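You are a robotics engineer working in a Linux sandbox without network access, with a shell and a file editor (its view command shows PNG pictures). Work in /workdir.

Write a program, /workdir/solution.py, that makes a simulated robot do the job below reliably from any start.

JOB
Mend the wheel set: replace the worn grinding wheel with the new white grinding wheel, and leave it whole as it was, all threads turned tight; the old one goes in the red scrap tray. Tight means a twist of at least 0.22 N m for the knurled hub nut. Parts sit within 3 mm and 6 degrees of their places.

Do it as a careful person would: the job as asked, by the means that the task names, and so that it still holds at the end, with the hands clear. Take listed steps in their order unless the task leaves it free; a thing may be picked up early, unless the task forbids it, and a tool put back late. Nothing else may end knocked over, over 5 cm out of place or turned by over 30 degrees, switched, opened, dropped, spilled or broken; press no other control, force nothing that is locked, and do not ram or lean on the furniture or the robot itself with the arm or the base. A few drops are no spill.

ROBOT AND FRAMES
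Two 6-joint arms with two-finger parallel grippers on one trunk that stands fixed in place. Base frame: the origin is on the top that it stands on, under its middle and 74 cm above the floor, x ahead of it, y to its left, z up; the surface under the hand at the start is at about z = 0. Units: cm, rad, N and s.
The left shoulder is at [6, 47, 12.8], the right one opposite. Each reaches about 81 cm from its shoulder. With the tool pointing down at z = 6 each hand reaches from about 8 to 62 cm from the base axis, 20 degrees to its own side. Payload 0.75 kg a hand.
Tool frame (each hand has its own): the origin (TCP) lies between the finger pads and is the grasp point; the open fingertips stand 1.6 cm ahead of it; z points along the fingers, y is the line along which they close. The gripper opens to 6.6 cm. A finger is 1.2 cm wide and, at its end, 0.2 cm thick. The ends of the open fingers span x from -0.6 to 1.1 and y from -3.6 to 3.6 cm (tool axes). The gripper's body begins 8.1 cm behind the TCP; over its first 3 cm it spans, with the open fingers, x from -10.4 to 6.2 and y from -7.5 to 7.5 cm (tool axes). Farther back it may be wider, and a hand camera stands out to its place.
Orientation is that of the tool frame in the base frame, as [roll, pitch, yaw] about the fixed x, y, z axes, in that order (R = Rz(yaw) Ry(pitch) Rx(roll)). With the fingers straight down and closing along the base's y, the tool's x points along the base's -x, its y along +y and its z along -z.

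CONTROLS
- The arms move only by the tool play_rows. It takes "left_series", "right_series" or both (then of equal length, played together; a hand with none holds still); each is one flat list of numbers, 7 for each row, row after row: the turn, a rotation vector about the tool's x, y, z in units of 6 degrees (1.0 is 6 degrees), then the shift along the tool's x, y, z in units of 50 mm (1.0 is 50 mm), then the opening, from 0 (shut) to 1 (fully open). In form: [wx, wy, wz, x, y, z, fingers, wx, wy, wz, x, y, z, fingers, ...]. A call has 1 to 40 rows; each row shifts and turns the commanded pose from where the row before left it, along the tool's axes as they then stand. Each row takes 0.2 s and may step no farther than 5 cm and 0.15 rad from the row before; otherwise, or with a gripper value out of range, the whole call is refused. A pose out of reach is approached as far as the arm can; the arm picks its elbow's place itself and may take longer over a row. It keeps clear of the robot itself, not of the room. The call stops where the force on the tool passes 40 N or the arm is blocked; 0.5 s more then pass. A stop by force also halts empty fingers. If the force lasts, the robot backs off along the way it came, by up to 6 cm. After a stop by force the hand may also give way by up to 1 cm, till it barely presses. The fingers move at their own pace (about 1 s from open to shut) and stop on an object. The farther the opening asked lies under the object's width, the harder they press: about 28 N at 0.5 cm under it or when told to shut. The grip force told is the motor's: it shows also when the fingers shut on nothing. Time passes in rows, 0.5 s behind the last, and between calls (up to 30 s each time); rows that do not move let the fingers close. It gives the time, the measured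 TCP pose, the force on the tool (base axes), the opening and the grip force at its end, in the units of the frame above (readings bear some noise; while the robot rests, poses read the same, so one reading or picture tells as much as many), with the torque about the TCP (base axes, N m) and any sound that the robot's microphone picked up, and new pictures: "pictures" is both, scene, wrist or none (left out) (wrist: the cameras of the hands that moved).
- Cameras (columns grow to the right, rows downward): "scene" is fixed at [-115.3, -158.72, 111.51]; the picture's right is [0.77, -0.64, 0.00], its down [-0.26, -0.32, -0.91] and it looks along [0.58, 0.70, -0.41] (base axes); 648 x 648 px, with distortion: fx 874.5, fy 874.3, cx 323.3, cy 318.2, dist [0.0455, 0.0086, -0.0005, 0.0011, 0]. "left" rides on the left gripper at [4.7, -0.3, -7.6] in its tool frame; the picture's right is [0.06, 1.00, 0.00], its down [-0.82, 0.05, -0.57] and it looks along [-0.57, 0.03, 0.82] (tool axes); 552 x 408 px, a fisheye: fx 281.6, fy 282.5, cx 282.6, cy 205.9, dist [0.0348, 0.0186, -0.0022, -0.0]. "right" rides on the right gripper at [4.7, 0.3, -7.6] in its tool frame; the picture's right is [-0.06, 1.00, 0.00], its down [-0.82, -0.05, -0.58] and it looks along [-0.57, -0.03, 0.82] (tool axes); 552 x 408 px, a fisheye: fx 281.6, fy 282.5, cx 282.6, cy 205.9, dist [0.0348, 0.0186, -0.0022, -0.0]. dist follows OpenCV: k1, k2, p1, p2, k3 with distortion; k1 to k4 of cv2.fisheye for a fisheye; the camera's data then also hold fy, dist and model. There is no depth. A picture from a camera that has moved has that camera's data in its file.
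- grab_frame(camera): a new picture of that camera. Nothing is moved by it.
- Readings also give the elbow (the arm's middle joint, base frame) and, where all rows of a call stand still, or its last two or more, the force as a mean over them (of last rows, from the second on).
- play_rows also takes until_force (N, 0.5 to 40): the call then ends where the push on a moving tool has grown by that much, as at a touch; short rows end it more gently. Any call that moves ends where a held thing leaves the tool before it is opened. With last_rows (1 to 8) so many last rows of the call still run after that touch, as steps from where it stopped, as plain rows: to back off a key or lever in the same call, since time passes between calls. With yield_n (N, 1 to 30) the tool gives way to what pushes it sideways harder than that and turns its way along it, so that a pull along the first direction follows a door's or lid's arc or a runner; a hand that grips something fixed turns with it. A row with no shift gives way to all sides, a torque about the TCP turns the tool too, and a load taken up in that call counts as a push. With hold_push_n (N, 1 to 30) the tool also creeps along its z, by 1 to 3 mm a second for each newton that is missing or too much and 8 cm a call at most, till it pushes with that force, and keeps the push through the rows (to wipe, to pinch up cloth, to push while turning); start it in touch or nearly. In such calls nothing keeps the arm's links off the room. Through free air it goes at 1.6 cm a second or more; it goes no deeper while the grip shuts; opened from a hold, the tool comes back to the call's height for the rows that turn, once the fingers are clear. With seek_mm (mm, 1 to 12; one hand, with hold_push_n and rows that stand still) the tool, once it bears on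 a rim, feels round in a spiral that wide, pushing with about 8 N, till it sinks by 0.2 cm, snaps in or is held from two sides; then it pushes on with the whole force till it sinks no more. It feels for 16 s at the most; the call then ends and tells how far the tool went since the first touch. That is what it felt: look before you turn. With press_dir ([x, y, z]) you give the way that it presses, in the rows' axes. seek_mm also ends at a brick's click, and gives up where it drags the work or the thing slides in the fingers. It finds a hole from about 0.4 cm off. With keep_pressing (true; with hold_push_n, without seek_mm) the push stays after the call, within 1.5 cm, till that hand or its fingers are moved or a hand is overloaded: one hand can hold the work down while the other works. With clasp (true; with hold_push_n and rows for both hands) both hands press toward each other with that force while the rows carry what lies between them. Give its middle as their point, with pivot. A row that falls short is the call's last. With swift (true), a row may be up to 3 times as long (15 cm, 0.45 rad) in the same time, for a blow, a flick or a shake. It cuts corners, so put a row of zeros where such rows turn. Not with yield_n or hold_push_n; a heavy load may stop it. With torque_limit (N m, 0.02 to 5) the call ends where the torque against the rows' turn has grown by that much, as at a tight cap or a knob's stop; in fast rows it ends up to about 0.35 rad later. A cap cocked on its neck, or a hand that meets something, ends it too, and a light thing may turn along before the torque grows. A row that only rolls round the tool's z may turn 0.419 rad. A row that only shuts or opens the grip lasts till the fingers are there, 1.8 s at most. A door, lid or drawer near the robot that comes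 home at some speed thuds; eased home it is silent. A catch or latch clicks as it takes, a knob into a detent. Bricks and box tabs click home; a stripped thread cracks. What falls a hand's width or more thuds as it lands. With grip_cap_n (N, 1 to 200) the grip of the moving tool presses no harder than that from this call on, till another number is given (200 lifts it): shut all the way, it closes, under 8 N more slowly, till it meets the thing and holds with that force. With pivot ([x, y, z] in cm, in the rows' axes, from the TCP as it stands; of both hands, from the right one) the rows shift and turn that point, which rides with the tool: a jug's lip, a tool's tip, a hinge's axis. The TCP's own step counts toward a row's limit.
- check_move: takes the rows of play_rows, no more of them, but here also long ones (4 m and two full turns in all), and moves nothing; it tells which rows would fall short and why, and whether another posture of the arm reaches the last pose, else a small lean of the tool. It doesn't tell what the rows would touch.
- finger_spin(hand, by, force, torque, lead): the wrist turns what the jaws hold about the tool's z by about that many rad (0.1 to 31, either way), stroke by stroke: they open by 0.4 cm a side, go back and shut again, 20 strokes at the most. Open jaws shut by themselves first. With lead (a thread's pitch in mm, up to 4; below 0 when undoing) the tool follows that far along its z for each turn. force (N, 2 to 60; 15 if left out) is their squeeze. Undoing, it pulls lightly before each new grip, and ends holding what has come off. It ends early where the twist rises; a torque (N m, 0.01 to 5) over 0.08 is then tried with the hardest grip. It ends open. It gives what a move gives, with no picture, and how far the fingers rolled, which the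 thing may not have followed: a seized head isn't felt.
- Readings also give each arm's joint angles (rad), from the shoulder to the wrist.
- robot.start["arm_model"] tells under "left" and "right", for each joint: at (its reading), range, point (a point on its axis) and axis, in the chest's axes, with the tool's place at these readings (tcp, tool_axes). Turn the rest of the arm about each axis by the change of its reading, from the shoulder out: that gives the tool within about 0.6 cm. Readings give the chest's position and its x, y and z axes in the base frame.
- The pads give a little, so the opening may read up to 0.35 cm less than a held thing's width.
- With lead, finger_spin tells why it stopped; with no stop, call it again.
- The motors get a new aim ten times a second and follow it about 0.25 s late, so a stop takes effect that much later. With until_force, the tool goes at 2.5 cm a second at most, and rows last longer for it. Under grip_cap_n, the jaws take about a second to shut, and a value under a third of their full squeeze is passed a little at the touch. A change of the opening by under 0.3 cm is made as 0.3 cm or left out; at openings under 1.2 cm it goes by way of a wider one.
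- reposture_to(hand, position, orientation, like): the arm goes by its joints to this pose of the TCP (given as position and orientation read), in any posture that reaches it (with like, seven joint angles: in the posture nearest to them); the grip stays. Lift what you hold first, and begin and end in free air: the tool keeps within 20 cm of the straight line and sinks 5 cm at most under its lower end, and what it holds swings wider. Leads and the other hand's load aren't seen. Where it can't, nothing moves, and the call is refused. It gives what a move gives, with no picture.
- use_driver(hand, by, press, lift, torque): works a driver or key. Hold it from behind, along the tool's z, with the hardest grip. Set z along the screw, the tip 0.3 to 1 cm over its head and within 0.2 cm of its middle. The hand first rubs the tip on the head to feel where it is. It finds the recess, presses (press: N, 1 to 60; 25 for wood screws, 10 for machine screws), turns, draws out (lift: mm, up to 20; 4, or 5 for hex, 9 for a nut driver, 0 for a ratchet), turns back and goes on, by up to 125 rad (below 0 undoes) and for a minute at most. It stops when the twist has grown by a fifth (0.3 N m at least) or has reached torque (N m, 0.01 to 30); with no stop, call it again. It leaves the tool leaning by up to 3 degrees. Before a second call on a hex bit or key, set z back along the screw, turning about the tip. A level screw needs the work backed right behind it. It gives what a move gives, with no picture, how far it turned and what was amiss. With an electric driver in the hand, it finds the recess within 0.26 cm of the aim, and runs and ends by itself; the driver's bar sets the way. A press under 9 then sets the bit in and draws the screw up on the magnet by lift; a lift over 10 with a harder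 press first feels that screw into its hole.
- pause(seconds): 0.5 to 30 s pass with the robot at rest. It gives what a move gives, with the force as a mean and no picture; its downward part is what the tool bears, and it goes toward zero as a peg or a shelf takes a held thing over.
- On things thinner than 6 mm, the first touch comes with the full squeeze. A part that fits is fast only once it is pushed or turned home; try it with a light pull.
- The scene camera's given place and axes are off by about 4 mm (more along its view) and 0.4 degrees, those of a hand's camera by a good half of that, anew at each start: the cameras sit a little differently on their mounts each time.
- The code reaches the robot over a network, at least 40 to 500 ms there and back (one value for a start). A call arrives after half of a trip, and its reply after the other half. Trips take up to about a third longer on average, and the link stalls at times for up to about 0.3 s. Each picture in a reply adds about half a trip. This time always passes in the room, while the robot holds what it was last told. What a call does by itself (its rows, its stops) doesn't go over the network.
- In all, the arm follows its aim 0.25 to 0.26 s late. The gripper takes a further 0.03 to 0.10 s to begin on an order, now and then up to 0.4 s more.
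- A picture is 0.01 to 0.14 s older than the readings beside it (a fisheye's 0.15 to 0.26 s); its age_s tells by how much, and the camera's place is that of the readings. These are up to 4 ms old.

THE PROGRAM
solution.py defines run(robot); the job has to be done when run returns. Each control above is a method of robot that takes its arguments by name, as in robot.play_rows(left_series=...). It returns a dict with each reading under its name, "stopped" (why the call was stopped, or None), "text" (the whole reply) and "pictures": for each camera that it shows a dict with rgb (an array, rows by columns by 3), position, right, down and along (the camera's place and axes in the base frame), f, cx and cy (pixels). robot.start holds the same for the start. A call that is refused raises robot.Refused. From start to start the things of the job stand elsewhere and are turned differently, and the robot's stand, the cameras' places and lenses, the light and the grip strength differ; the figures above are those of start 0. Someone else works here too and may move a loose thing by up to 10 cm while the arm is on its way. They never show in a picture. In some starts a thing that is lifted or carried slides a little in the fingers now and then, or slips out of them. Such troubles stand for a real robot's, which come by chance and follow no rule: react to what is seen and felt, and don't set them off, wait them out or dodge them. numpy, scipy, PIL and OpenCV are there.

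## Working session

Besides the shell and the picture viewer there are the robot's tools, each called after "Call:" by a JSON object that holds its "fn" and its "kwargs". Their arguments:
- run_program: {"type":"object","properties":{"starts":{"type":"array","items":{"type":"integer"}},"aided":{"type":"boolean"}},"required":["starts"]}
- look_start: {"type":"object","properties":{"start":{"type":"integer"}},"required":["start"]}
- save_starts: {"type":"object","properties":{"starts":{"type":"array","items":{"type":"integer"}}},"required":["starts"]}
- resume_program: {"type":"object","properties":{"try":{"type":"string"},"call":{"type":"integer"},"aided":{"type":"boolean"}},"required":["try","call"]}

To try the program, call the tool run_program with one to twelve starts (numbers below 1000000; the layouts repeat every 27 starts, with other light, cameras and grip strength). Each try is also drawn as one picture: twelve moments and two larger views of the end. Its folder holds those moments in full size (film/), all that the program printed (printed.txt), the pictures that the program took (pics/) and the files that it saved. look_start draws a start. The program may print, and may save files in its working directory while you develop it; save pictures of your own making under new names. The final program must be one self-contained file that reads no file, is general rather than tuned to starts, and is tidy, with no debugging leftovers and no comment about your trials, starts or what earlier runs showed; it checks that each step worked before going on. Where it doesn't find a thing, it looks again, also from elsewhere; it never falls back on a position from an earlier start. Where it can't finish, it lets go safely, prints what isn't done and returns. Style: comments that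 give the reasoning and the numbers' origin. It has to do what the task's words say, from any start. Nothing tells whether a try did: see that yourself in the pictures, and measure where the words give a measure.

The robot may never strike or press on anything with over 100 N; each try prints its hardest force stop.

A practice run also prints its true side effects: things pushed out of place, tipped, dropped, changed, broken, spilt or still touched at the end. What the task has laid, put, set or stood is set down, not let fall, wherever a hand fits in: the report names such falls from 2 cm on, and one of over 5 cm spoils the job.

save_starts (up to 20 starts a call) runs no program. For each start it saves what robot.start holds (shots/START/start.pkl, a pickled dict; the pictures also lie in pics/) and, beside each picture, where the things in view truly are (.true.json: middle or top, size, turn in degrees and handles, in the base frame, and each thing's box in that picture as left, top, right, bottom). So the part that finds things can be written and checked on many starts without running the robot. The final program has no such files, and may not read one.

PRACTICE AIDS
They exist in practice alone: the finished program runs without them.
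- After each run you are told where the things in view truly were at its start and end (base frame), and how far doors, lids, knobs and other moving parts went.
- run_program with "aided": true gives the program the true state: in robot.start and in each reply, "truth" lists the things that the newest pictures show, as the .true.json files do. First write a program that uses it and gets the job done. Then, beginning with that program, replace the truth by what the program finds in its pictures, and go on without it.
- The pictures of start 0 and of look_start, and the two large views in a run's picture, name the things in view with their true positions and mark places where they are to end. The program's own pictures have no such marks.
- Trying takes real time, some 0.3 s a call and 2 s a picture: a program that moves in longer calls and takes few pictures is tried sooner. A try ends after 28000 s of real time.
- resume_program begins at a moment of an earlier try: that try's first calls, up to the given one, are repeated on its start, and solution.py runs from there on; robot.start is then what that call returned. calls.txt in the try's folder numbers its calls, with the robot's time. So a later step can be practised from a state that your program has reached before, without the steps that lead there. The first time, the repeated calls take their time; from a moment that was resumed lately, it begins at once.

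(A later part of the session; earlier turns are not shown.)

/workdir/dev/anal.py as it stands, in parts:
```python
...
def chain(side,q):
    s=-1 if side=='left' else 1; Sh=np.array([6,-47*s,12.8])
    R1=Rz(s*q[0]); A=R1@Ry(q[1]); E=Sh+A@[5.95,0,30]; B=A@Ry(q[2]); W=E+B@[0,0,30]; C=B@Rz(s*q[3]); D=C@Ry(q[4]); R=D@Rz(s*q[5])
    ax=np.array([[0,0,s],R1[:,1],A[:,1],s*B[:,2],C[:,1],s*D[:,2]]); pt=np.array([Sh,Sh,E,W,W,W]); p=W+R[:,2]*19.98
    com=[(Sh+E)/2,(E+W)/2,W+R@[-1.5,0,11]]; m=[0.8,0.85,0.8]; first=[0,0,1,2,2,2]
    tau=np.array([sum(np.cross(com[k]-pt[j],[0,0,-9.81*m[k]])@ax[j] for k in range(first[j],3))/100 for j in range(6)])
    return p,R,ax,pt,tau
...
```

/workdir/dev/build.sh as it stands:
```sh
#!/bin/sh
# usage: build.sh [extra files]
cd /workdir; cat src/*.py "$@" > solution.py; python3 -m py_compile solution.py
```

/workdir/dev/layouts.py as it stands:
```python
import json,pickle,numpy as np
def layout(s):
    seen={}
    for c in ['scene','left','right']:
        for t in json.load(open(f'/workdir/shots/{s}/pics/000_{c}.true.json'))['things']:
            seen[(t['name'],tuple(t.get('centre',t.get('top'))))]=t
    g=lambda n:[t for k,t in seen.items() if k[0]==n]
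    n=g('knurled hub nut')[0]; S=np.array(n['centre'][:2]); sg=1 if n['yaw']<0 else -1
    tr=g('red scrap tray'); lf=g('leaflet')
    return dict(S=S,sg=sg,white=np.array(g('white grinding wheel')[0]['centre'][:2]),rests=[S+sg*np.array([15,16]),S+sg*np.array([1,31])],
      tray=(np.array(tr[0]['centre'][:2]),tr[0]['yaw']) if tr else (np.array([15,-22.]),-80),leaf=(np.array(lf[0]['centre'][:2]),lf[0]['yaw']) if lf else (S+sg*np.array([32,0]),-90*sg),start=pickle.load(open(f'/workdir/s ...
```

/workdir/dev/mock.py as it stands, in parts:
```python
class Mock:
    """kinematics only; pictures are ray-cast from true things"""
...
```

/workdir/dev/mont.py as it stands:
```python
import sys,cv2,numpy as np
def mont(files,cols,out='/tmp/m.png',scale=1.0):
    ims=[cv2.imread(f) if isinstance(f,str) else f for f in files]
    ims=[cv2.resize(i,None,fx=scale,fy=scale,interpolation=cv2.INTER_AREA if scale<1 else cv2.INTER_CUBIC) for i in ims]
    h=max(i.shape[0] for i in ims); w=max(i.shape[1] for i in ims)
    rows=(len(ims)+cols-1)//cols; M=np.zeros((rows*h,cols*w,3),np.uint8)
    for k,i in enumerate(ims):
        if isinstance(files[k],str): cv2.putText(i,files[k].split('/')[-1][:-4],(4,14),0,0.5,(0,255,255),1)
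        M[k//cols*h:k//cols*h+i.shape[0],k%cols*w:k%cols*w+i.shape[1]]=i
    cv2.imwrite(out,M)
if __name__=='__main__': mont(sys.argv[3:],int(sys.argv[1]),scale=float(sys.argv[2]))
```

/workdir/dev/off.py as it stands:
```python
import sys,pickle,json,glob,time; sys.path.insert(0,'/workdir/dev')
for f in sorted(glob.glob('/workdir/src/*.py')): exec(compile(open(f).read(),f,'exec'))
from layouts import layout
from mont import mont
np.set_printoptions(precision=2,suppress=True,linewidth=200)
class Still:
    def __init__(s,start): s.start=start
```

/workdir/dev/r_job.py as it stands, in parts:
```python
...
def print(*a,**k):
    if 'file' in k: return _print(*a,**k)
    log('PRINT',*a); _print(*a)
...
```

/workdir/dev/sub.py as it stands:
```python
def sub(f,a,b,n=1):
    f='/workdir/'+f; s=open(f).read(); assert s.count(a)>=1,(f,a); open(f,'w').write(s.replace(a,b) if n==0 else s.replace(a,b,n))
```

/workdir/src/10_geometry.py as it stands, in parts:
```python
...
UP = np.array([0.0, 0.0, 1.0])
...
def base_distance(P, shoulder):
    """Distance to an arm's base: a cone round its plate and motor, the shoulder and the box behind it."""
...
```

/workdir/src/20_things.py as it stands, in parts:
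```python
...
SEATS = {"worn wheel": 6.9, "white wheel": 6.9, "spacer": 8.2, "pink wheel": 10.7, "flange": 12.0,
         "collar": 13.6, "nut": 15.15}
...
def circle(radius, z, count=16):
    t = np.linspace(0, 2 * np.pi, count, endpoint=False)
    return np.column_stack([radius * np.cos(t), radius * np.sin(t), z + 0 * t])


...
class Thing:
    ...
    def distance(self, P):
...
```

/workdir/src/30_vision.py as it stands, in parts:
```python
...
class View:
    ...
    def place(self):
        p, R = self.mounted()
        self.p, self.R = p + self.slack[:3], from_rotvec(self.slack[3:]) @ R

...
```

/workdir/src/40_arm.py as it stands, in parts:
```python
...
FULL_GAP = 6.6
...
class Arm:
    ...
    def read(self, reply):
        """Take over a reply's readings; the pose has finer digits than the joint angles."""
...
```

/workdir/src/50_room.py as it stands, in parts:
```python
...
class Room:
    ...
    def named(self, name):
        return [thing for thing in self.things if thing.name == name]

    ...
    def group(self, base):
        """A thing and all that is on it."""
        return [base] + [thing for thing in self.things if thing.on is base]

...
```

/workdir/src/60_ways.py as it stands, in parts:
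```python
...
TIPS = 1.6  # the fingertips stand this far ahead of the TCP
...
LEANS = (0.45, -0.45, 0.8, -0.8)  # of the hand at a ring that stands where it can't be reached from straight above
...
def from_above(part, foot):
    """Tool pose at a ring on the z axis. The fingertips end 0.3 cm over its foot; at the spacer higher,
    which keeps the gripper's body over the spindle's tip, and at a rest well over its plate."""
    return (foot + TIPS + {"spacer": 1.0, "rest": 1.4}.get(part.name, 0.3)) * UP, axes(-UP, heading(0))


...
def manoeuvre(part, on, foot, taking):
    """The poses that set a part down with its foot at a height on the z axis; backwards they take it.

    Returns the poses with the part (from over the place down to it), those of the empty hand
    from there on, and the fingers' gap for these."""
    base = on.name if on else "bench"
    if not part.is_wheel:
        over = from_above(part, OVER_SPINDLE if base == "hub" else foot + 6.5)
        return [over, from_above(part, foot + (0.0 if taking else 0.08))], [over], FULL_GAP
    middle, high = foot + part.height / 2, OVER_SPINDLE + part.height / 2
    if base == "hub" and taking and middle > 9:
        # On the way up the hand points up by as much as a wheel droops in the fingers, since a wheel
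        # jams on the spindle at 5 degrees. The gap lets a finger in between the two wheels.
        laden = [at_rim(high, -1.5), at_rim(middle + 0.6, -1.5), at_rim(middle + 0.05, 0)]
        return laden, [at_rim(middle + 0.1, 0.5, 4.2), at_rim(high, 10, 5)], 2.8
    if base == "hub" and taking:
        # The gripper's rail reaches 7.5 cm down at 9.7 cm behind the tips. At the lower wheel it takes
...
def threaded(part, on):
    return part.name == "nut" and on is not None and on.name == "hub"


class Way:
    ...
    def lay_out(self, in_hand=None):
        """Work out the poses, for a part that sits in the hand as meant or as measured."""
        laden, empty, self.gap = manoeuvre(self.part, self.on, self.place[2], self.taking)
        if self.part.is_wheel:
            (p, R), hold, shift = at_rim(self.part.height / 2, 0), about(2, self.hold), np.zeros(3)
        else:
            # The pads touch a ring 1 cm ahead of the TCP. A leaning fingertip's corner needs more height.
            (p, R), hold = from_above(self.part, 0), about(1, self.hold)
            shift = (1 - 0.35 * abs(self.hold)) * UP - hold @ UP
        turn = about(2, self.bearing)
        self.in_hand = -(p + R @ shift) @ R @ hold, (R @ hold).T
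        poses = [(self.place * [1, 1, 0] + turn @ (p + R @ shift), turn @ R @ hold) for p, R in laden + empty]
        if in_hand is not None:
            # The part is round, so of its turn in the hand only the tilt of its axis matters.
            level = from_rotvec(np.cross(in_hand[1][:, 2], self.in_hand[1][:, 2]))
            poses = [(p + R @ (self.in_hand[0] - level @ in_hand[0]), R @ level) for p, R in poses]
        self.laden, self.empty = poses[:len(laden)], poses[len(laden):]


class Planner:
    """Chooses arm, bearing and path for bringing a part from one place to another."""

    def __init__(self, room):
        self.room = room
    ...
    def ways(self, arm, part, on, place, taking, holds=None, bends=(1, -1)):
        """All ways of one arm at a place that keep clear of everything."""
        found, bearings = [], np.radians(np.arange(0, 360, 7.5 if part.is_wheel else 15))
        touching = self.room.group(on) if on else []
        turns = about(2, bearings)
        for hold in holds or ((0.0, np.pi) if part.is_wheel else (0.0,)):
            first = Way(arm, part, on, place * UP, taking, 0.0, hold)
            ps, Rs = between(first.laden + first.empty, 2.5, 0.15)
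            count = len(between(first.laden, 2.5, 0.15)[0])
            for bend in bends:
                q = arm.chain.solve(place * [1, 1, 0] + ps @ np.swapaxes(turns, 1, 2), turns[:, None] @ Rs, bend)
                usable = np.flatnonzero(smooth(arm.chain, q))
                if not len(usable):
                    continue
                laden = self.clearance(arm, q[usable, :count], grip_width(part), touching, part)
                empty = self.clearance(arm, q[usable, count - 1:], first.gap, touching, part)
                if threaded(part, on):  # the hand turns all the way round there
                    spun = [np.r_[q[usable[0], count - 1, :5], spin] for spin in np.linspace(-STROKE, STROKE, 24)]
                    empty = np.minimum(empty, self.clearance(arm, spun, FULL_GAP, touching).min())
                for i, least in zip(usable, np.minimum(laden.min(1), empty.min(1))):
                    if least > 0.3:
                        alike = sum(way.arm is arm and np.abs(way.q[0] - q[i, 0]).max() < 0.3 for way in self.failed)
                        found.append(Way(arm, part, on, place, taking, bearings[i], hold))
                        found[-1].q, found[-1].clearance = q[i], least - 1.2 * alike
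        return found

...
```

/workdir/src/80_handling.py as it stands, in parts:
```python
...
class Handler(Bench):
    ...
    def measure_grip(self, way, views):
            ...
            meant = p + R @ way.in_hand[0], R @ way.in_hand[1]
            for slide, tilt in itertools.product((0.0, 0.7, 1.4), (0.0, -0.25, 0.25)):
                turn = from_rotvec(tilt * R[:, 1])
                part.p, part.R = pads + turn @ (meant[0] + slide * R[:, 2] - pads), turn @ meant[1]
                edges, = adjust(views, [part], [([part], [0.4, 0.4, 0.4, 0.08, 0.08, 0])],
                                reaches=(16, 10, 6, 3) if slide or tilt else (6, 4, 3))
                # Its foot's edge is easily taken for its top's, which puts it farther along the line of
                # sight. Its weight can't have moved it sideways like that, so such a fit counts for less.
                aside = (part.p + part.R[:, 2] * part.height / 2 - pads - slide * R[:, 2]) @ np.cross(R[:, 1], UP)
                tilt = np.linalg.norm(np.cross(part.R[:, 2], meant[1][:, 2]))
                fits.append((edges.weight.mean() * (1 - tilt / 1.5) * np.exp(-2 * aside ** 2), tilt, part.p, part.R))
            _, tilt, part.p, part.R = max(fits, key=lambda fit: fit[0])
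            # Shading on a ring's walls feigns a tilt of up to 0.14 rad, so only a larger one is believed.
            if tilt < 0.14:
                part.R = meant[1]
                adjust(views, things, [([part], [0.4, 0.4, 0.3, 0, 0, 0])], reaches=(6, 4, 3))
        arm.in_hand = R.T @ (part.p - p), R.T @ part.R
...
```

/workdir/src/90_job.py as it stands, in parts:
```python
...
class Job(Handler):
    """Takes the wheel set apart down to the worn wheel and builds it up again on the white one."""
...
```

```bash
cd /workdir; cat > /tmp/e.py <<'E'
exec(open('/workdir/dev/sub.py').read())
sub('src/80_handling.py',' - pads - slide * R[:, 2]) @',' - pads) @')
sub('src/60_ways.py','''        return [over, from_above(part, foot + (0.0 if taking else 0.08))], [over], FULL_GAP''',
'''        # The nut is pressed onto its thread: one that is caught on the spindle's tip then lags by over 1 cm.
        last = 0.0 if taking else -0.2 if threaded(part, on) else 0.08
        return [over, from_above(part, foot + last)], [over], FULL_GAP''')
sub('src/60_ways.py','''        self.laden, self.empty = poses[:len(laden)], poses[len(laden):]
''','''        self.laden, self.empty = poses[:len(laden)], poses[len(laden):]
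        if in_hand is not None and not self.part.is_wheel:
            # A ring that sits high in the fingers is let go before their tips meet what it is put on.
            p, R = self.laden[-1]
            tips = p[2] + TIPS * R[2, 2] - 0.6 * abs(R[2, 0]) - self.part.radius * abs(R[2, 1])
            self.laden[-1] = p + max(min(self.place[2], SEATS["nut"]) + 0.1 - tips, 0) * UP, R
''')
sub('src/60_ways.py','''        touching = self.room.group(on) if on else []
''','''        # A ring that has fallen into the tray can't be gripped where its walls or the worn wheel are in the way.
        touching = self.room.group(on) if on and (part.is_wheel or on.name != "tray") else []
''')
E
python3 /tmp/e.py; cat dev/t_plan.py | head -40; sed -n 1,60p dev/mock.py
```

```text
exec(open('/workdir/dev/off.py').read()); exec(open('/workdir/dev/mock.py').read())
import os
NS=int(os.environ.get('NS',0)); rng=np.random.default_rng(1)
for s in map(int,sys.argv[1:]):
    t=time.time(); r=Mock(s); b=Job(r); b.room.things+=r.things; pl=b.planner; room=b.room; hub=b.hub=room.named('hub')[0]; room.middle=hub.p
    for a in b.arms: a.q=a.goal=a.home.copy()
    b.survey=lambda:None; out='%2d'%s
    try: b.prepare()
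    except Trouble as e: print(out,e); continue
    out+=' rest %s |'%b.rest.p[:2]; moves=''
    for n,where in b.to_do:
        part=b.rest if n=='rest' else room.named(n)[0]
        if NS and where=='hub':
            base=([part]+room.under(part))[-1]; grp=[part]+room.under(part); old=[x.p for x in grp]; res=''
            for k in range(200):
                if len(res)>=NS: break
                d=rng.uniform(4,10)*heading(rng.uniform(0,6.28)); 
                P=np.vstack([x.p+d+circle(x.radius,z) for x in grp for z in (0.2,x.height)])
                if room.distance(P,grp).min()<1.0 or min(base_distance(P,a.chain.shoulder).min() for a in b.arms)<0.5: continue
                for x,o in zip(grp,old): x.p=o+d
                w=b.plan(part,where); c='.'
                if not w and not part.is_wheel: w=b.plan(part,'aside'); c='l' if w and w[0].hold else 'd'
                res+=c if w else 'X'
                if not w: print('    none',n,part.p,flush=True)
                for x,o in zip(grp,old): x.p=o
            moves+=' %s:%s'%(n[:2],res)
        w=b.plan(part,where)
        if not w: out+=' FAIL '+n; break
        on,place=w[1].on,w[1].place
        out+=' %s:%s%.1f/%.1f'%(n[:2],w[0].arm.side[0],w[0].clearance,w[1].clearance)+('' if on is not None and where!='aside' else '[%d,%d%s]'%(*place[:2],' ON '+on.name if on else ''))
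        part.p,part.on=place,on
    print(out,moves,'%.0fs'%(time.time()-t),flush=True)
class Mock:
    """kinematics only; pictures are ray-cast from true things"""
    class Refused(Exception): pass
    def __init__(s,n):
        s.L=layout(n); s.start=s.L['start']; s.ch={k:Chain(k,s.start) for k in('left','right')}
        s.q={k:np.delete(s.start[k+'_joint angles'],2) for k in s.ch}; s.gap={k:6.6 for k in s.ch}; s.n=0; s.t=0
        s.cam={}
        for k in s.ch:
            p,R=s.ch[k].pose(s.q[k]); pic=s.start['pictures'][k]; s.cam[k]=(R.T@(pic['position']-p),R.T@camera_axes(pic))
        s.things=true_things(s.L)
    def reply(s):
        d=dict(stopped=None,text='',time_s=s.t); s.n+=1
        for k in s.ch:
            p,R=s.ch[k].pose(s.q[k]); d.update({k+'_joint angles':np.insert(s.q[k],2,0),k+'_position':p,k+'_orientation':Rotation.from_matrix(R).as_euler('xyz'),k+'_grip_width':s.gap[k],k+'_moment':[0,0,0]})
        return d
    def reposture_to(s,hand,position,orientation,like):
        q=np.delete(like,2); s.t+=1.3+np.abs(q-s.q[hand]).max()*.7; s.q[hand]=q; return s.reply()
    def play_rows(s,**kw): s.t+=1.3; return s.reply()
    def grab_frame(s,camera):
        d=s.reply(); pic=dict(s.start['pictures'][camera]); p,R=s.ch[camera].pose(s.q[camera]); eye=p+R@s.cam[camera][0]; C=R@s.cam[camera][1]
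        v,u=np.mgrid[0:408:2,0:552:2]+.5; x,y=(u-pic['cx'])/pic['f'],(v-pic['cy'])/pic['fy']; r=np.hypot(x,y); A=np.linspace(0,1.6,80); a=np.interp(r,A*np.polyval(np.r_[pic['dist'][::-1],1],A*A),A)
        rays=np.stack([x/r*np.sin(a),y/r*np.sin(a),np.cos(a)],-1)@C.T
        im=cast_rays(s.things,eye,rays.reshape(-1,3))[1].reshape(204,276,3)
        pic['rgb']=cv2.resize(im.clip(0,255).astype(np.uint8),(552,408)); d['pictures']={camera:pic}; return d
def true_things(L):
    T=wheel_set(np.r_[L['S'],0]); r=Thing('rest',np.r_[L['white'],0]); T+=[r,Thing('white wheel',np.r_[L['white'],3.4],on=r)]+[Thing('rest',np.r_[c,0]) for c in L['rests']]
    y=np.radians(L['leaf'][1]+90); lf=Thing('leaflet',np.r_[L['leaf'][0],0]-9.65*heading(y),about(2,y)@about(1,.54))
    return T+[Thing('tray',np.r_[L['tray'][0],0],about(2,np.radians(L['tray'][1]))),lf]
```

```bash
cd /workdir; cat > dev/t_cover.py <<'E'
exec(open('/workdir/dev/off.py').read()); exec(open('/workdir/dev/mock.py').read())
name=sys.argv[1]
for s in map(int,sys.argv[2:]):
    t=time.time(); r=Mock(s); b=Job(r); b.room.things+=r.things; pl=b.planner; room=b.room; hub=b.hub=room.named('hub')[0]; room.middle=hub.p
    for a in b.arms: a.q=a.goal=a.home.copy()
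    room.things=[x for x in room.things if x.name not in ('nut','collar','flange') or x.name==name]
    part=room.named(name)[0]; tray=room.named('tray')[0]
    print(s,'hub',hub.p,'tray',tray.p)
    for x in np.arange(20,-20.1,-2):
        line=''
        for y in np.arange(30,-30.1,-2):
            p=hub.p+[x,y,0]; intray=(np.abs((p-tray.p)@tray.R)[:2]<[10,11]).all(); p[2]=0.4*intray
            on=tray if intray else None
            if (np.abs(p-hub.p)[:2]<6).all(): p[2]=1.05
            part.p,part.on=p,on
            P=np.vstack([p+circle(part.radius,z) for z in (0.2,part.height)])
            if room.distance(P,[part]).min()<0 or min(base_distance(P,a.chain.shoulder).min() for a in b.arms)<0: line+='##'; continue
            if any(pl.ways(a,part,on,p,True) for a in b.arms): line+='. '
            elif any(pl.ways(a,part,on,p,True,LEANS) for a in b.arms): line+='l '
            else: line+='X '
        print(line,flush=True)
    print('%.0fs'%(time.time()-t))
E
export OMP_NUM_THREADS=1 OPENBLAS_NUM_THREADS=1; timeout 500 python3 dev/t_cover.py flange 0 22
```

```text
0 hub [18.  -2.5  0. ] tray [ 23.5 -22.7   0. ]
. . . . . ################################################. . 
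. . . . ##############. . . . . . . . . . . . . . . ####. . . 
. . . . ##############. . . . . . . . . . ##################. 
. . . . ##############. . . . . . . . ##. ##. ####. l . . ####
. . . . ##############. . l l l l l ####. ##. ##. . . ######. 
. . . . . ##########. l l l l l l l ##. ####. . . . . . ####. 
##. . . . . ######. l ####################. . . . . . . . ##. 
######. . . . . . . l ####################. . . . . . . . ##. 
######. . . . . . l l ####X ######X ######. . . . . . . . . ##
########. . . . . l l ####################l ##. . . . . . . ##
########. . . . . l l ########X ##########l ##. . . . . ######
######. . . . . . l l ####################l ####. . . ##. l l 
######l l l l . . X l ####X ######X ####X ####. ##############
##. l ########l . X l ##################l l ##. ##. . l l X l 
X X ############X . X ##################l . ############l l l 
X ################X X X X X X X X X l l . . . ####. . l l l l 
X ################. X X ##########X l l . . . . . . . l l l l 
X ################X X ##############l . . . . . . . . l l l l 
l l ############X X ################l . . . . . . . . l l l l 
l . l ########X X X ################l . . . . . . . . l l l l 
l . . l l l l . l l ################l . . . . . . . . . l l l 
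63s
22 hub [12.   2.5  0. ] tray [11.2 23.1  0. ]
. . . . . . . . . . . . . . . . . X ##########l . . . . . . . 
. . . . . . . . . . . . . . . . l ##############l . . . . . . 
. . . . . . . . . . . . . . . . X ##############l . . . . . . 
. ##. . . . . . . . . . . . l l X ##############l . . . . . . 
####################. . . l l X X ##############l . . . . . . 
. . ######. ############l l l X X X ##########l . . . . . . . 
##########################################X l . . . . . . . . 
####l . . . . . l ######################X l l . . . . . . . ##
####. . . . . . . ########X ######X ####l l . . . . . . ######
l ##l . . . . . . ######################l l . . . . . . ######
####l l . . . . . ############X ########l l . . . . . ########
####l l . . . . ##l ####################l l . . . . . ########
####l l . . . . ####l ####X ######X ####l l . . . . . . ######
X ##l l . . . . ########################l . . . . . . . ######
######l . . . l ########################l l ######. . . . l ##
######################X l ##########################. . . l l 
############. ########. l ############################. . . l 
l l ##################. l ############################. . . l 
l l . . . . . . . . . . l ############################. . . . 
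l . . . . . . . . . . . X X ##########X ##############. . . . 
. . . ##################################################. . . 
49s
```

```bash
cd /workdir; sh dev/build.sh dev/dbg.py dev/r_job.py; rm /tmp/grips.pkl
```

```text
(no output)
```

Call:
{"fn": "run_program", "kwargs": {"starts": [103,105,112,113,114,115,116,117,118,119,120,121], "aided": true}}

```text
start 103: the program ran to its end; ended at 917 s after 498 calls; force stops 0; side effects: none; picture: runs/038_start103/film.png
truly, at the start (base frame, cm): white grinding wheel middle [27.1, -7.1, 4.1], turned 120.0 degrees; green wheel spacer middle [12.0, 2.5, 9.5], turned 90.0 degrees; pink grinding wheel middle [12.0, 2.5, 11.4], turned 90.0 degrees; steel flange middle [12.0, 2.5, 12.8], turned 90.0 degrees; brass thrust collar middle [12.0, 2.5, 14.4], turned 90.0 degrees; knurled hub nut middle [12.0, 2.5, 16.2], turned 90.0 degrees; worn grinding wheel middle [12.0, 2.5, 7.6], turned 90.0 degrees; scrap top [11.2, 23.1, 0.4], turned 83.0 degrees; red scrap tray middle [11.2, 23.1, 1.5], turned 83.0 degrees; wheel rest middle [11.0, -28.5, 2.3], turned 90.0 degrees
truly, at the end (base frame, cm): white grinding wheel middle [12.0, 2.5, 7.6], turned 138.0 degrees; green wheel spacer middle [12.0, 2.5, 9.5], turned 90.0 degrees; pink grinding wheel middle [12.0, 2.5, 11.4], turned 112.0 degrees; steel flange middle [12.0, 2.5, 12.8], turned 90.0 degrees; brass thrust collar middle [12.0, 2.5, 14.4], turned 40.0 degrees; knurled hub nut middle [12.0, 2.5, 16.2], turned -106.0 degrees; worn grinding wheel middle [10.6, 23.0, 1.1], turned 66.0 degrees; scrap top [11.2, 23.1, 0.4], turned 83.0 degrees; wheel rest middle [11.0, -28.5, 2.3], turned 90.0 degrees; red scrap tray middle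 [11.2, 23.1, 1.5], turned 83.0 degrees
Trying again, since the collar is not in the fingers.
Trying again, since the collar is not in the fingers.

start 105: the program ran to its end; ended at 858 s after 452 calls; force stops 0; side effects: none; picture: runs/038_start105/film.png
truly, at the start (base frame, cm): white grinding wheel middle [30.9, -8.1, 4.1], turned 108.0 degrees; green wheel spacer middle [12.0, 2.5, 9.5], turned 90.0 degrees; pink grinding wheel middle [12.0, 2.5, 11.4], turned 90.0 degrees; steel flange middle [12.0, 2.5, 12.8], turned 90.0 degrees; brass thrust collar middle [12.0, 2.5, 14.4], turned 90.0 degrees; knurled hub nut middle [12.0, 2.5, 16.2], turned 90.0 degrees; worn grinding wheel middle [12.0, 2.5, 7.6], turned 90.0 degrees; scrap top [17.7, 22.8, 0.4], turned 94.0 degrees; red scrap tray middle [17.7, 22.8, 1.5], turned 94.0 degrees; wheel rest middle [11.0, -28.5, 2.3], turned 90.0 degrees
truly, at the end (base frame, cm): white grinding wheel middle [12.0, 2.5, 7.6], turned 152.0 degrees; green wheel spacer middle [12.0, 2.5, 9.5], turned 90.0 degrees; pink grinding wheel middle [12.0, 2.5, 11.4], turned 99.0 degrees; steel flange middle [12.0, 2.5, 12.8], turned 27.0 degrees; brass thrust collar middle [12.0, 2.5, 14.4], turned 90.0 degrees; knurled hub nut middle [12.0, 2.5, 16.2], turned 102.0 degrees; worn grinding wheel middle [18.4, 23.0, 1.1], turned 134.0 degrees; scrap top [17.7, 22.8, 0.4], turned 94.0 degrees; wheel rest middle [11.0, -28.5, 2.3], turned 90.0 degrees; red scrap tray middle [17.7, 22.8, 1.5], turned 94.0 degrees

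start 112: the program ran to its end; ended at 780 s after 459 calls; force stops 0; side effects: none; picture: runs/038_start112/film.png
truly, at the start (base frame, cm): white grinding wheel middle [6.4, 20.6, 4.1], turned -95.0 degrees; green wheel spacer middle [13.0, 2.5, 9.5], turned -90.0 degrees; pink grinding wheel middle [13.0, 2.5, 11.4], turned -90.0 degrees; steel flange middle [13.0, 2.5, 12.8], turned -90.0 degrees; brass thrust collar middle [13.0, 2.5, 14.4], turned -90.0 degrees; knurled hub nut middle [13.0, 2.5, 16.2], turned -90.0 degrees; worn grinding wheel middle [13.0, 2.5, 7.6], turned -90.0 degrees; scrap top [22.2, -24.9, 0.4], turned -78.0 degrees; wheel rest middle [28.0, 18.5, 2.3], turned -90.0 degrees; leaflet middle [48.9, -5.3, 13.3], turned -83.0 degrees; red scrap tray middle [22.2, -24.9, 1.5], turned -78.0 degrees; wheel rest middle [6.4, 20.6, 2.3], turned -120.0 degrees; wheel rest middle [14.0, 33.5, 2.3], turned -90.0 degrees
truly, at the end (base frame, cm): white grinding wheel middle [13.0, 2.5, 7.6], turned -112.0 degrees; green wheel spacer middle [13.0, 2.5, 9.5], turned -120.0 degrees; pink grinding wheel middle [13.0, 2.5, 11.4], turned -85.0 degrees; steel flange middle [13.0, 2.5, 12.8], turned -60.0 degrees; brass thrust collar middle [13.0, 2.5, 14.4], turned -90.0 degrees; knurled hub nut middle [13.0, 2.5, 16.2], turned 38.0 degrees; worn grinding wheel middle [22.4, -26.3, 1.1], turned -164.0 degrees; scrap top [22.2, -24.9, 0.4], turned -78.0 degrees; wheel rest middle [14.0, 33.5, 2.3], turned -90.0 degrees; safety goggles middle [53.0, -41.5, 3.7], turned -110.0 degrees; red scrap tray middle [22.2, -24.9, 1.5], turned -78.0 degrees; work gloves middle [53.2, 45.3, 1.3], turned -78.0 degrees; wheel rest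 middle [28.0, 18.5, 2.3], turned -90.0 degrees

start 113: the program ran to its end; ended at 752 s after 440 calls; force stops 0; side effects: none; picture: runs/038_start113/film.png
truly, at the start (base frame, cm): white grinding wheel middle [1.7, 19.8, 4.1], turned -30.0 degrees; pink grinding wheel middle [18.0, 7.5, 11.4], turned -90.0 degrees; steel flange middle [18.0, 7.5, 12.8], turned -90.0 degrees; brass thrust collar middle [18.0, 7.5, 14.4], turned -90.0 degrees; knurled hub nut middle [18.0, 7.5, 16.2], turned -90.0 degrees; worn grinding wheel middle [18.0, 7.5, 7.6], turned -90.0 degrees; scrap top [11.6, -17.8, 0.4], turned -79.0 degrees; wheel rest middle [33.0, 23.5, 2.3], turned -90.0 degrees; wheel rest middle [19.0, 38.5, 2.3], turned -90.0 degrees; leaflet middle [51.8, 8.9, 13.3], turned -83.0 degrees; safety goggles middle [58.0, -36.5, 3.7], turned -110.0 degrees; wheel rest middle [1.7, 19.8, 2.3], turned -55.0 degrees
truly, at the end (base frame, cm): white grinding wheel middle [18.0, 7.5, 7.6], turned 25.0 degrees; pink grinding wheel middle [18.0, 7.5, 11.4], turned -89.0 degrees; steel flange middle [18.0, 7.5, 12.8], turned -180.0 degrees; brass thrust collar middle [18.0, 7.5, 14.4], turned -90.0 degrees; knurled hub nut middle [18.0, 7.5, 16.2], turned 58.0 degrees; worn grinding wheel middle [10.5, -17.4, 1.1], turned -83.0 degrees; scrap top [11.6, -17.8, 0.4], turned -79.0 degrees; wheel rest middle [19.0, 38.5, 2.3], turned -90.0 degrees; wheel rest middle [33.0, 23.5, 2.3], turned -90.0 degrees; safety goggles middle [58.0, -36.5, 3.7], turned -110.0 degrees; work gloves middle [58.3, 50.3, 1.3], turned -78.0 degrees

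start 114: the program ran to its end; ended at 828 s after 481 calls; force stops 0; side effects: none; picture: runs/038_start114/film.png
truly, at the start (base frame, cm): white grinding wheel middle [0.8, 21.0, 4.1], turned -90.0 degrees; pink grinding wheel middle [18.0, 7.5, 11.4], turned -90.0 degrees; steel flange middle [18.0, 7.5, 12.8], turned -90.0 degrees; brass thrust collar middle [18.0, 7.5, 14.4], turned -90.0 degrees; knurled hub nut middle [18.0, 7.5, 16.2], turned -90.0 degrees; worn grinding wheel middle [18.0, 7.5, 7.6], turned -90.0 degrees; scrap top [19.8, -19.7, 0.4], turned -66.0 degrees; wheel rest middle [33.0, 23.5, 2.3], turned -90.0 degrees; wheel rest middle [19.0, 38.5, 2.3], turned -90.0 degrees; safety goggles middle [58.0, -36.5, 3.7], turned -110.0 degrees; leaflet middle [54.8, 10.8, 13.3], turned -91.0 degrees; red scrap tray middle [19.8, -19.7, 1.5], turned -66.0 degrees
truly, at the end (base frame, cm): white grinding wheel middle [18.0, 7.5, 7.6], turned -23.0 degrees; pink grinding wheel middle [18.0, 7.5, 11.4], turned -98.0 degrees; steel flange middle [18.0, 7.5, 12.8], turned -90.0 degrees; brass thrust collar middle [18.0, 7.5, 14.4], turned -47.0 degrees; knurled hub nut middle [18.0, 7.5, 16.2], turned 58.0 degrees; worn grinding wheel middle [20.9, -19.6, 1.1], turned -151.0 degrees; scrap top [19.8, -19.7, 0.4], turned -66.0 degrees; wheel rest middle [19.0, 38.5, 2.3], turned -90.0 degrees; wheel rest middle [33.0, 23.5, 2.3], turned -90.0 degrees; safety goggles middle [58.0, -36.5, 3.7], turned -110.0 degrees; red scrap tray middle [19.8, -19.7, 1.5], turned -66.0 degrees
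Trying again, since the robot will not let its hand go to the white wheel that way.
Trying again, since the collar did not come up.

start 115: the program ran to its end; ended at 943 s after 582 calls; force stops 0; side effects: none; picture: runs/038_start115/film.png
truly, at the start (base frame, cm): white grinding wheel middle [-0.1, 22.8, 4.1], turned -43.0 degrees; green wheel spacer middle [18.0, 7.5, 9.5], turned -90.0 degrees; pink grinding wheel middle [18.0, 7.5, 11.4], turned -90.0 degrees; steel flange middle [18.0, 7.5, 12.8], turned -90.0 degrees; brass thrust collar middle [18.0, 7.5, 14.4], turned -90.0 degrees; knurled hub nut middle [18.0, 7.5, 16.2], turned -90.0 degrees; worn grinding wheel middle [18.0, 7.5, 7.6], turned -90.0 degrees; scrap top [18.2, -24.3, 0.4], turned -94.0 degrees; wheel rest middle [33.0, 23.5, 2.3], turned -90.0 degrees; wheel rest middle [19.0, 38.5, 2.3], turned -90.0 degrees; leaflet middle [56.6, 12.1, 13.3], turned -94.0 degrees; safety goggles middle [58.0, -36.5, 3.7], turned -110.0 degrees; red scrap tray middle [18.2, -24.3, 1.5], turned -94.0 degrees; wheel rest middle [-0.1, 22.8, 2.3], turned -68.0 degrees
truly, at the end (base frame, cm): white grinding wheel middle [18.0, 7.6, 7.6], turned 22.0 degrees; green wheel spacer middle [18.0, 7.5, 9.5], turned -119.0 degrees; pink grinding wheel middle [18.0, 7.5, 11.4], turned -98.0 degrees; steel flange middle [18.0, 7.5, 12.8], turned -90.0 degrees; brass thrust collar middle [18.0, 7.5, 14.4], turned -47.0 degrees; knurled hub nut middle [18.0, 7.5, 16.2], turned 83.0 degrees; worn grinding wheel middle [17.4, -25.0, 1.1], turned -40.0 degrees; scrap top [18.2, -24.3, 0.4], turned -94.0 degrees; wheel rest middle [19.0, 38.5, 2.3], turned -90.0 degrees; wheel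 rest middle [33.0, 23.5, 2.3], turned -90.0 degrees; red scrap tray middle [18.2, -24.3, 1.5], turned -94.0 degrees; safety goggles middle [58.0, -36.5, 3.7], turned -110.0 degrees; work gloves middle [58.3, 50.3, 1.3], turned -78.0 degrees
Trying again, since the tray does not stay in its place.
Trying again, since the collar is not in the fingers.
Trying again, since the nut is not in the fingers.

start 116: the program ran to its end; ended at 737 s after 451 calls; force stops 0; side effects: none; picture: runs/038_start116/film.png
truly, at the start (base frame, cm): white grinding wheel middle [3.8, 16.4, 4.1], turned -38.0 degrees; green wheel spacer middle [18.0, 7.5, 9.5], turned -90.0 degrees; pink grinding wheel middle [18.0, 7.5, 11.4], turned -90.0 degrees; steel flange middle [18.0, 7.5, 12.8], turned -90.0 degrees; brass thrust collar middle [18.0, 7.5, 14.4], turned -90.0 degrees; knurled hub nut middle [18.0, 7.5, 16.2], turned -90.0 degrees; worn grinding wheel middle [18.0, 7.5, 7.6], turned -90.0 degrees; scrap top [18.3, -18.5, 0.4], turned -112.0 degrees; wheel rest middle [33.0, 23.5, 2.3], turned -90.0 degrees; leaflet middle [51.5, 10.7, 13.3], turned -96.0 degrees; wheel rest middle [19.0, 38.5, 2.3], turned -90.0 degrees; wheel rest middle [3.8, 16.4, 2.3], turned -63.0 degrees; safety goggles middle [58.0, -36.5, 3.7], turned -110.0 degrees; red scrap tray middle [18.3, -18.5, 1.5], turned -112.0 degrees
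truly, at the end (base frame, cm): white grinding wheel middle [18.0, 7.5, 7.6], turned 4.0 degrees; green wheel spacer middle [18.0, 7.5, 9.5], turned -105.0 degrees; pink grinding wheel middle [18.0, 7.5, 11.4], turned -90.0 degrees; steel flange middle [18.0, 7.5, 12.8], turned -105.0 degrees; brass thrust collar middle [18.0, 7.5, 14.4], turned -90.0 degrees; knurled hub nut middle [18.0, 7.5, 16.2], turned 45.0 degrees; worn grinding wheel middle [18.0, -18.2, 1.1], turned -69.0 degrees; scrap top [18.4, -18.5, 0.4], turned -112.0 degrees; wheel rest middle [19.0, 38.5, 2.3], turned -90.0 degrees; wheel rest middle [33.0, 23.5, 2.3], turned -90.0 degrees; safety goggles middle [58.0, -36.5, 3.7], turned -110.0 degrees; red scrap tray middle [18.4, -18.5, 1.5], turned -112.0 degrees; work gloves middle [58.3, 50.3, 1.3], turned -78.0 degrees

start 117: the program ran to its end; ended at 849 s after 474 calls; force stops 0; side effects: none; picture: runs/038_start117/film.png
truly, at the start (base frame, cm): white grinding wheel middle [2.1, 17.8, 4.1], turned -65.0 degrees; green wheel spacer middle [18.0, 2.5, 9.5], turned -90.0 degrees; pink grinding wheel middle [18.0, 2.5, 11.4], turned -90.0 degrees; steel flange middle [18.0, 2.5, 12.8], turned -90.0 degrees; brass thrust collar middle [18.0, 2.5, 14.4], turned -90.0 degrees; knurled hub nut middle [18.0, 2.5, 16.2], turned -90.0 degrees; worn grinding wheel middle [18.0, 2.5, 7.6], turned -90.0 degrees; scrap top [20.5, -19.2, 0.4], turned -91.0 degrees; wheel rest middle [33.0, 18.5, 2.3], turned -90.0 degrees; red scrap tray middle [20.5, -19.2, 1.5], turned -91.0 degrees; leaflet middle [52.0, -5.5, 13.3], turned -85.0 degrees; wheel rest middle [19.0, 33.5, 2.3], turned -90.0 degrees; wheel rest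 middle [2.1, 17.8, 2.3], turned -90.0 degrees
truly, at the end (base frame, cm): white grinding wheel middle [18.0, 2.6, 7.6], turned 0.0 degrees; green wheel spacer middle [18.0, 2.5, 9.5], turned -165.0 degrees; pink grinding wheel middle [18.0, 2.5, 11.4], turned -90.0 degrees; steel flange middle [18.0, 2.5, 12.8], turned -165.0 degrees; brass thrust collar middle [18.0, 2.5, 14.4], turned -125.0 degrees; knurled hub nut middle [18.0, 2.5, 16.2], turned 85.0 degrees; worn grinding wheel middle [20.5, -17.8, 1.1], turned -100.0 degrees; scrap top [20.5, -19.2, 0.4], turned -91.0 degrees; wheel rest middle [19.0, 33.5, 2.3], turned -90.0 degrees; safety goggles middle [58.0, -41.5, 3.7], turned -110.0 degrees; wheel rest middle [33.0, 18.5, 2.3], turned -90.0 degrees; red scrap tray middle [20.5, -19.2, 1.5], turned -91.0 degrees; work gloves middle [58.3, 45.3, 1.3], turned -78.0 degrees
Trying again, since the collar is not in the fingers.

start 118: the program ran to its end; ended at 756 s after 457 calls; force stops 0; side effects: none; picture: runs/038_start118/film.png
truly, at the start (base frame, cm): white grinding wheel middle [0.0, 21.1, 4.1], turned -103.0 degrees; green wheel spacer middle [13.0, 2.5, 9.5], turned -90.0 degrees; pink grinding wheel middle [13.0, 2.5, 11.4], turned -90.0 degrees; steel flange middle [13.0, 2.5, 12.8], turned -90.0 degrees; brass thrust collar middle [13.0, 2.5, 14.4], turned -90.0 degrees; knurled hub nut middle [13.0, 2.5, 16.2], turned -90.0 degrees; worn grinding wheel middle [13.0, 2.5, 7.6], turned -90.0 degrees; scrap top [15.5, -20.8, 0.4], turned -53.0 degrees; wheel rest middle [28.0, 18.5, 2.3], turned -90.0 degrees; leaflet middle [45.3, 1.1, 13.3], turned -94.0 degrees; safety goggles middle [53.0, -41.5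, 3.7], turned -110.0 degrees; wheel rest middle [14.0, 33.5, 2.3], turned -90.0 degrees; wheel rest middle [0.0, 21.1, 2.3], turned -128.0 degrees; red scrap tray middle [15.5, -20.8, 1.5], turned -53.0 degrees
truly, at the end (base frame, cm): white grinding wheel middle [13.0, 2.5, 7.6], turned -40.0 degrees; green wheel spacer middle [13.0, 2.5, 9.5], turned -135.0 degrees; pink grinding wheel middle [13.0, 2.5, 11.4], turned -60.0 degrees; steel flange middle [13.0, 2.5, 12.8], turned -15.0 degrees; brass thrust collar middle [13.0, 2.5, 14.4], turned -150.0 degrees; knurled hub nut middle [13.0, 2.5, 16.2], turned 66.0 degrees; worn grinding wheel middle [15.0, -20.2, 1.1], turned -75.0 degrees; scrap top [15.5, -20.8, 0.4], turned -53.0 degrees; safety goggles middle [53.0, -41.5, 3.7], turned -110.0 degrees; wheel rest middle [14.0, 33.5, 2.3], turned -90.0 degrees; work gloves middle [53.3, 45.3, 1.3], turned -78.0 degrees; wheel rest middle [28.0, 18.5, 2.3], turned -90.0 degrees; red scrap tray middle [15.5, -20.8, 1.5], turned -53.0 degrees

start 119: the program ran to its end; ended at 887 s after 486 calls; force stops 0; side effects: none; picture: runs/038_start119/film.png
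truly, at the start (base frame, cm): white grinding wheel middle [16.1, 25.7, 4.1], turned -80.0 degrees; pink grinding wheel middle [18.0, 7.5, 11.4], turned -90.0 degrees; steel flange middle [18.0, 7.5, 12.8], turned -90.0 degrees; brass thrust collar middle [18.0, 7.5, 14.4], turned -90.0 degrees; knurled hub nut middle [18.0, 7.5, 16.2], turned -90.0 degrees; worn grinding wheel middle [18.0, 7.5, 7.6], turned -90.0 degrees; scrap top [17.1, -22.8, 0.4], turned -96.0 degrees; wheel rest middle [33.0, 23.5, 2.3], turned -90.0 degrees; wheel rest middle [16.1, 25.7, 2.3], turned -105.0 degrees; wheel rest middle [19.0, 38.5, 2.3], turned -90.0 degrees; safety goggles middle [58.0, -36.5, 3.7], turned -110.0 degrees; leaflet middle [51.4, -0.4, 13.3], turned -84.0 degrees; red scrap tray middle [17.1, -22.8, 1.5], turned -96.0 degrees
truly, at the end (base frame, cm): white grinding wheel middle [18.0, 7.5, 7.6], turned -103.0 degrees; pink grinding wheel middle [18.0, 7.5, 11.4], turned -127.0 degrees; steel flange middle [18.0, 7.5, 12.8], turned -90.0 degrees; brass thrust collar middle [18.0, 7.5, 14.4], turned -90.0 degrees; knurled hub nut middle [18.0, 7.5, 16.2], turned 41.0 degrees; worn grinding wheel middle [17.0, -21.7, 1.1], turned -98.0 degrees; scrap top [17.1, -22.8, 0.4], turned -96.0 degrees; wheel rest middle [19.0, 38.5, 2.3], turned -90.0 degrees; wheel rest middle [33.0, 23.5, 2.3], turned -90.0 degrees; wheel rest middle [16.1, 25.7, 2.3], turned -105.0 degrees; red scrap tray middle [17.1, -22.8, 1.5], turned -96.0 degrees; safety goggles middle [58.0, -36.5, 3.7], turned -110.0 degrees; work gloves middle [58.3, 50.3, 1.3], turned -78.0 degrees
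Trying again, since the collar is not in the fingers.

start 120: the program ran to its end; ended at 885 s after 446 calls; force stops 0; side effects: none; picture: runs/038_start120/film.png
truly, at the start (base frame, cm): white grinding wheel middle [8.1, 19.1, 4.1], turned -57.0 degrees; pink grinding wheel middle [18.0, 7.5, 11.4], turned -90.0 degrees; steel flange middle [18.0, 7.5, 12.8], turned -90.0 degrees; brass thrust collar middle [18.0, 7.5, 14.4], turned -90.0 degrees; knurled hub nut middle [18.0, 7.5, 16.2], turned -90.0 degrees; worn grinding wheel middle [18.0, 7.5, 7.6], turned -90.0 degrees; scrap top [24.1, -20.8, 0.4], turned -59.0 degrees; wheel rest middle [33.0, 23.5, 2.3], turned -90.0 degrees; red scrap tray middle [24.1, -20.8, 1.5], turned -59.0 degrees; leaflet middle [55.4, 1.8, 13.3], turned -85.0 degrees; wheel rest middle [19.0, 38.5, 2.3], turned -90.0 degrees; wheel rest middle [8.1, 19.1, 2.3], turned -82.0 degrees
truly, at the end (base frame, cm): white grinding wheel middle [18.0, 7.5, 7.6], turned -11.0 degrees; pink grinding wheel middle [18.0, 7.5, 11.4], turned -89.0 degrees; steel flange middle [18.0, 7.5, 12.8], turned -179.0 degrees; brass thrust collar middle [18.0, 7.5, 14.4], turned -90.0 degrees; knurled hub nut middle [18.0, 7.5, 16.2], turned 40.0 degrees; worn grinding wheel middle [23.5, -19.6, 1.1], turned -55.0 degrees; scrap top [24.1, -20.7, 0.4], turned -59.0 degrees; wheel rest middle [19.0, 38.5, 2.3], turned -90.0 degrees; wheel rest middle [33.0, 23.5, 2.3], turned -90.0 degrees; red scrap tray middle [24.1, -20.7, 1.5], turned -59.0 degrees; safety goggles middle [58.0, -36.5, 3.7], turned -110.0 degrees; work gloves middle [58.3, 50.3, 1.3], turned -78.0 degrees

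start 121: the program ran to its end; ended at 732 s after 460 calls; force stops 0; side effects: none; picture: runs/038_start121/film.png
truly, at the start (base frame, cm): white grinding wheel middle [0.6, 21.0, 4.1], turned -82.0 degrees; green wheel spacer middle [13.0, 2.5, 9.5], turned -90.0 degrees; pink grinding wheel middle [13.0, 2.5, 11.4], turned -90.0 degrees; steel flange middle [13.0, 2.5, 12.8], turned -90.0 degrees; brass thrust collar middle [13.0, 2.5, 14.4], turned -90.0 degrees; knurled hub nut middle [13.0, 2.5, 16.2], turned -90.0 degrees; worn grinding wheel middle [13.0, 2.5, 7.6], turned -90.0 degrees; scrap top [11.6, -24.2, 0.4], turned -80.0 degrees; wheel rest middle [28.0, 18.5, 2.3], turned -90.0 degrees; leaflet middle [50.3, 5.5, 13.3], turned -83.0 degrees; safety goggles middle [53.0, -41.5, 3.7], turned -110.0 degrees; wheel rest middle [14.0, 33.5, 2.3], turned -90.0 degrees; wheel rest middle [0.6, 21.0, 2.3], turned -107.0 degrees; red scrap tray middle [11.6, -24.2, 1.5], turned -80.0 degrees
truly, at the end (base frame, cm): white grinding wheel middle [13.0, 2.5, 7.6], turned -84.0 degrees; green wheel spacer middle [13.0, 2.5, 9.5], turned -151.0 degrees; pink grinding wheel middle [13.0, 2.5, 11.4], turned -52.0 degrees; steel flange middle [13.0, 2.5, 12.8], turned -133.0 degrees; brass thrust collar middle [13.0, 2.5, 14.4], turned -90.0 degrees; knurled hub nut middle [13.0, 2.5, 16.2], turned 57.0 degrees; worn grinding wheel middle [11.1, -24.5, 1.1], turned -105.0 degrees; scrap top [11.6, -24.2, 0.4], turned -80.0 degrees; wheel rest middle [14.0, 33.5, 2.3], turned -90.0 degrees; safety goggles middle [53.0, -41.5, 3.7], turned -110.0 degrees; work gloves middle [53.3, 45.3, 1.3], turned -78.0 degrees; wheel rest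 middle [28.0, 18.5, 2.3], turned -90.0 degrees; red scrap tray middle [11.6, -24.2, 1.5], turned -80.0 degrees
```

```bash
cd /workdir; grep -h "SCREWED" runs/038_*/log.txt | sort | uniq -c | wc -l; grep -L "SCREWED True" runs/038_*/log.txt; grep -B22 -A8 "does not stay" runs/038_start115/log.txt | cut -c1-230; echo -----; grep -B10 -A2 "did not come up" runs/038_start114/log.txt | cut -c1-200; echo ----; grep -h "LOCATED" runs/038_*/log.txt | cut -c1-200
```

```text
12
#214 362s   ease right True z 8.08 lag [-0.11 -0.04 -0.01] gap 2.79 
#215 365s   ease right True z 7.66 lag [-0.06 -0.13 -0.07] gap 2.79 
#217 367s   ease right True z 8.71 lag [-0.02 -0.07 -0.21] gap 1.27 true [0.  0.  8.4] tilt 2
#218 369s   ease right True z 11.09 lag [ 0.02 -0.06 -0.17] gap 1.27 true [ 0.   0.  11.2] tilt 1
#219 372s   ease right True z 15.03 lag [ 0.04 -0.1  -0.08] gap 1.27 true [ 0.1  0.  15.1] tilt 2
#220 375s   ease right True z 19.21 lag [0.25 0.05 0.25] gap 1.27 true [ 0.3  0.1 19.3] tilt 2
#221 375s    check_move  ['every row is in reach']
#226 385s   grip [-0.09 -0.68  6.07] [ 2.01 57.24 -1.37] worn wheel [ 18.98 -25.2   13.58] err [-0.06  0.16  0.06] tilt 26.3/28 true [18.9, -25.1, 14.1] slack [-0.    0.02  0.02]
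#226 385s   search tray 1 [ 18.16 -24.63   0.     0.  ] 0.92
#226 385s   refind True tray [ 17.27 -25.19   0.  ] err [-1.01 -0.92  0.  ] tilt 0.0/0 true [18.2, -24.3, 1.5]
#228 387s    check_move  ['every row is in reach']
#235 398s   grip [-0.18 -1.01  5.83] [ 0.36 57.28 -1.13] worn wheel [ 17.41 -25.04  13.33] err [ 0.14 -0.28 -0.09] tilt 26.5/28 true [17.1, -24.5, 14.0] slack [0.04 0.05 0.03]
#235 398s   search tray 1 [ 19.21 -26.07   0.     0.01] 0.81
#235 398s   refind True tray [ 19.   -25.36   0.  ] err [ 0.72 -1.08  0.  ] tilt 0.0/0 true [18.2, -24.3, 1.5]
#239 405s    check_move  ['every row is in reach']
#245 415s   grip [-0.14 -0.73  6.18] [ 0.02 57.29  0.3 ] worn wheel [ 19.08 -24.8   13.46] err [-0.04  0.18 -0.06] tilt 27.9/28 true [19.0, -24.7, 14.1] slack [ 0.02  0.13 -0.01]
#245 415s   search tray 1 [ 18.8  -25.33   0.    -0.22] 0.86
#245 415s   refind True tray [ 18.57 -23.7    0.  ] err [0.28 0.57 0.  ] tilt 0.0/0 true [18.2, -24.3, 1.5]
#248 421s    check_move  ['every row is in reach']
#254 429s   grip [ 0.09 -0.86  6.03] [-0.52 57.29 -0.08] worn wheel [ 18.6  -23.3   13.44] err [-0.12 -0.03 -0.08] tilt 27.6/28 true [18.6, -23.0, 14.1] slack [ 0.01 -0.07 -0.07]
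#254 429s   search tray 1 [ 18.57 -26.08   0.     0.1 ] 0.88
#254 429s   refind True tray [ 17.92 -25.44   0.  ] err [-0.36 -1.17  0.  ] tilt 0.0/0 true [18.2, -24.3, 1.5]
#254 429s PRINT Trying again, since the tray does not stay in its place.
#257 434s    check_move  ['every row is in reach']
#263 445s   grip [-0.12 -0.91  5.91] [ 0.68 57.29 -0.04] worn wheel [ 18.82 -25.27  13.21] err [-0.01 -0.02 -0.11] tilt 27.6/28 true [18.5, -25.1, 13.9] slack [ 0.07 -0.06 -0.07]
#263 445s   search tray 1 [ 18.36 -25.07   0.    -0.11] 0.86
#263 445s   refind True tray [ 18.34 -25.35   0.  ] err [ 0.05 -1.08  0.  ] tilt 0.0/0 true [18.2, -24.3, 1.5]
#263 445s LOWER worn wheel [ 18.34 -25.35   0.4 ] bearing 322 clear 2.5 [ 0.23 -0.05  2.    0.56  1.73 -0.78]
#265 448s       TRUTH worn grinding wheel [ 16.9 -24.2   6. ] -> [ 16.9 -24.2   4.7] 28
#265 449s   ease right True z 7.56 lag [-0.07  0.2  -0.03] gap 1.27 true [ -1.1 -31.7   4.7] tilt 28
#266 449s       TRUTH worn grinding wheel [ 16.9 -24.2   4.7] -> [ 17.4 -24.7   3.2] 17
-----
#363 645s   search flange 1 [17.64  7.56 12.    0.  ] 0.98
#363 645s   refind True flange [17.81  7.34 12.  ] err [ 0.02  0.04 -0.  ] tilt 0.0/0 true [18.0, 7.5, 12.8]
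#363 645s saved s12
#363 645s PICK collar left bearing 210 roll 0 clear 2.0 [ 0.96  0.44  1.44 -0.05  1.24  1.52]
#368 652s   search collar 1 [33.67  9.32 -0.    0.  ] 0.97
#368 652s   refind True collar [33.8   9.31 -0.  ] err [ 0.01 -0.08 -0.05] tilt 0.0/0 true [34.0, 9.6, 0.8]
#369 652s    check_move  ['every row is in reach']
#370 652s       TRUTH brass thrust collar [34.   9.6  0.9] -> [41.1  9.3  0.8] 0
#371 656s   ease left True z 2.33 lag [ 0.09 -0.08  0.07] gap 6.59 
#372 657s   ease left True z 1.93 lag [ 0.09 -0.03  0.03] gap 6.59 
#375 661s PRINT Trying again, since the collar did not come up.
#376 661s LOCATE collar [33.8   9.31 -0.  ] err [-7.09  0.22 -0.05] tilt 0.0/0 true [41.1, 9.3, 0.8]
#383 670s   search collar 2 [40.75  9.    0.    0.  ] 0.94
----
#135 269s LOCATED collar [12.39  2.53 13.6 ] err [-0.02 -0.04 -0.05] tilt 0.0/0 true [12.0, 2.5, 14.4] hub
#401 749s LOCATED collar [-5.49 14.93 -0.  ] err [-0.21 -0.14 -0.05] tilt 0.0/0 true [-5.7, 15.0, 0.8] None
#241 426s LOCATED white wheel [ 0.56 20.94  3.4 ] err [-0.02  0.15 -0.05] tilt 0.0/0 true [0.8, 21.0, 4.1] rest
#383 670s LOCATED collar [40.89  9.02 -0.  ] err [ 0.   -0.07 -0.05] tilt 0.0/0 true [41.1, 9.3, 0.8] None
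#427 718s LOCATED collar [38.82 -1.26 -0.  ] err [ 0.03 -0.08 -0.05] tilt 0.0/0 true [38.7, -1.2, 0.8] None
#512 835s LOCATED nut [31.7   1.41 -0.  ] err [ 0.01 -0.12 -0.  ] tilt 0.0/0 true [31.6, 1.5, 1.0] None
#137 259s LOCATED collar [18.71  2.44 13.6 ] err [ 0.07  0.01 -0.05] tilt 0.0/0 true [18.0, 2.5, 14.4] hub
#139 270s LOCATED collar [17.92  7.72 13.6 ] err [ 0.02  0.04 -0.05] tilt 0.0/0 true [18.0, 7.5, 14.4] hub
```

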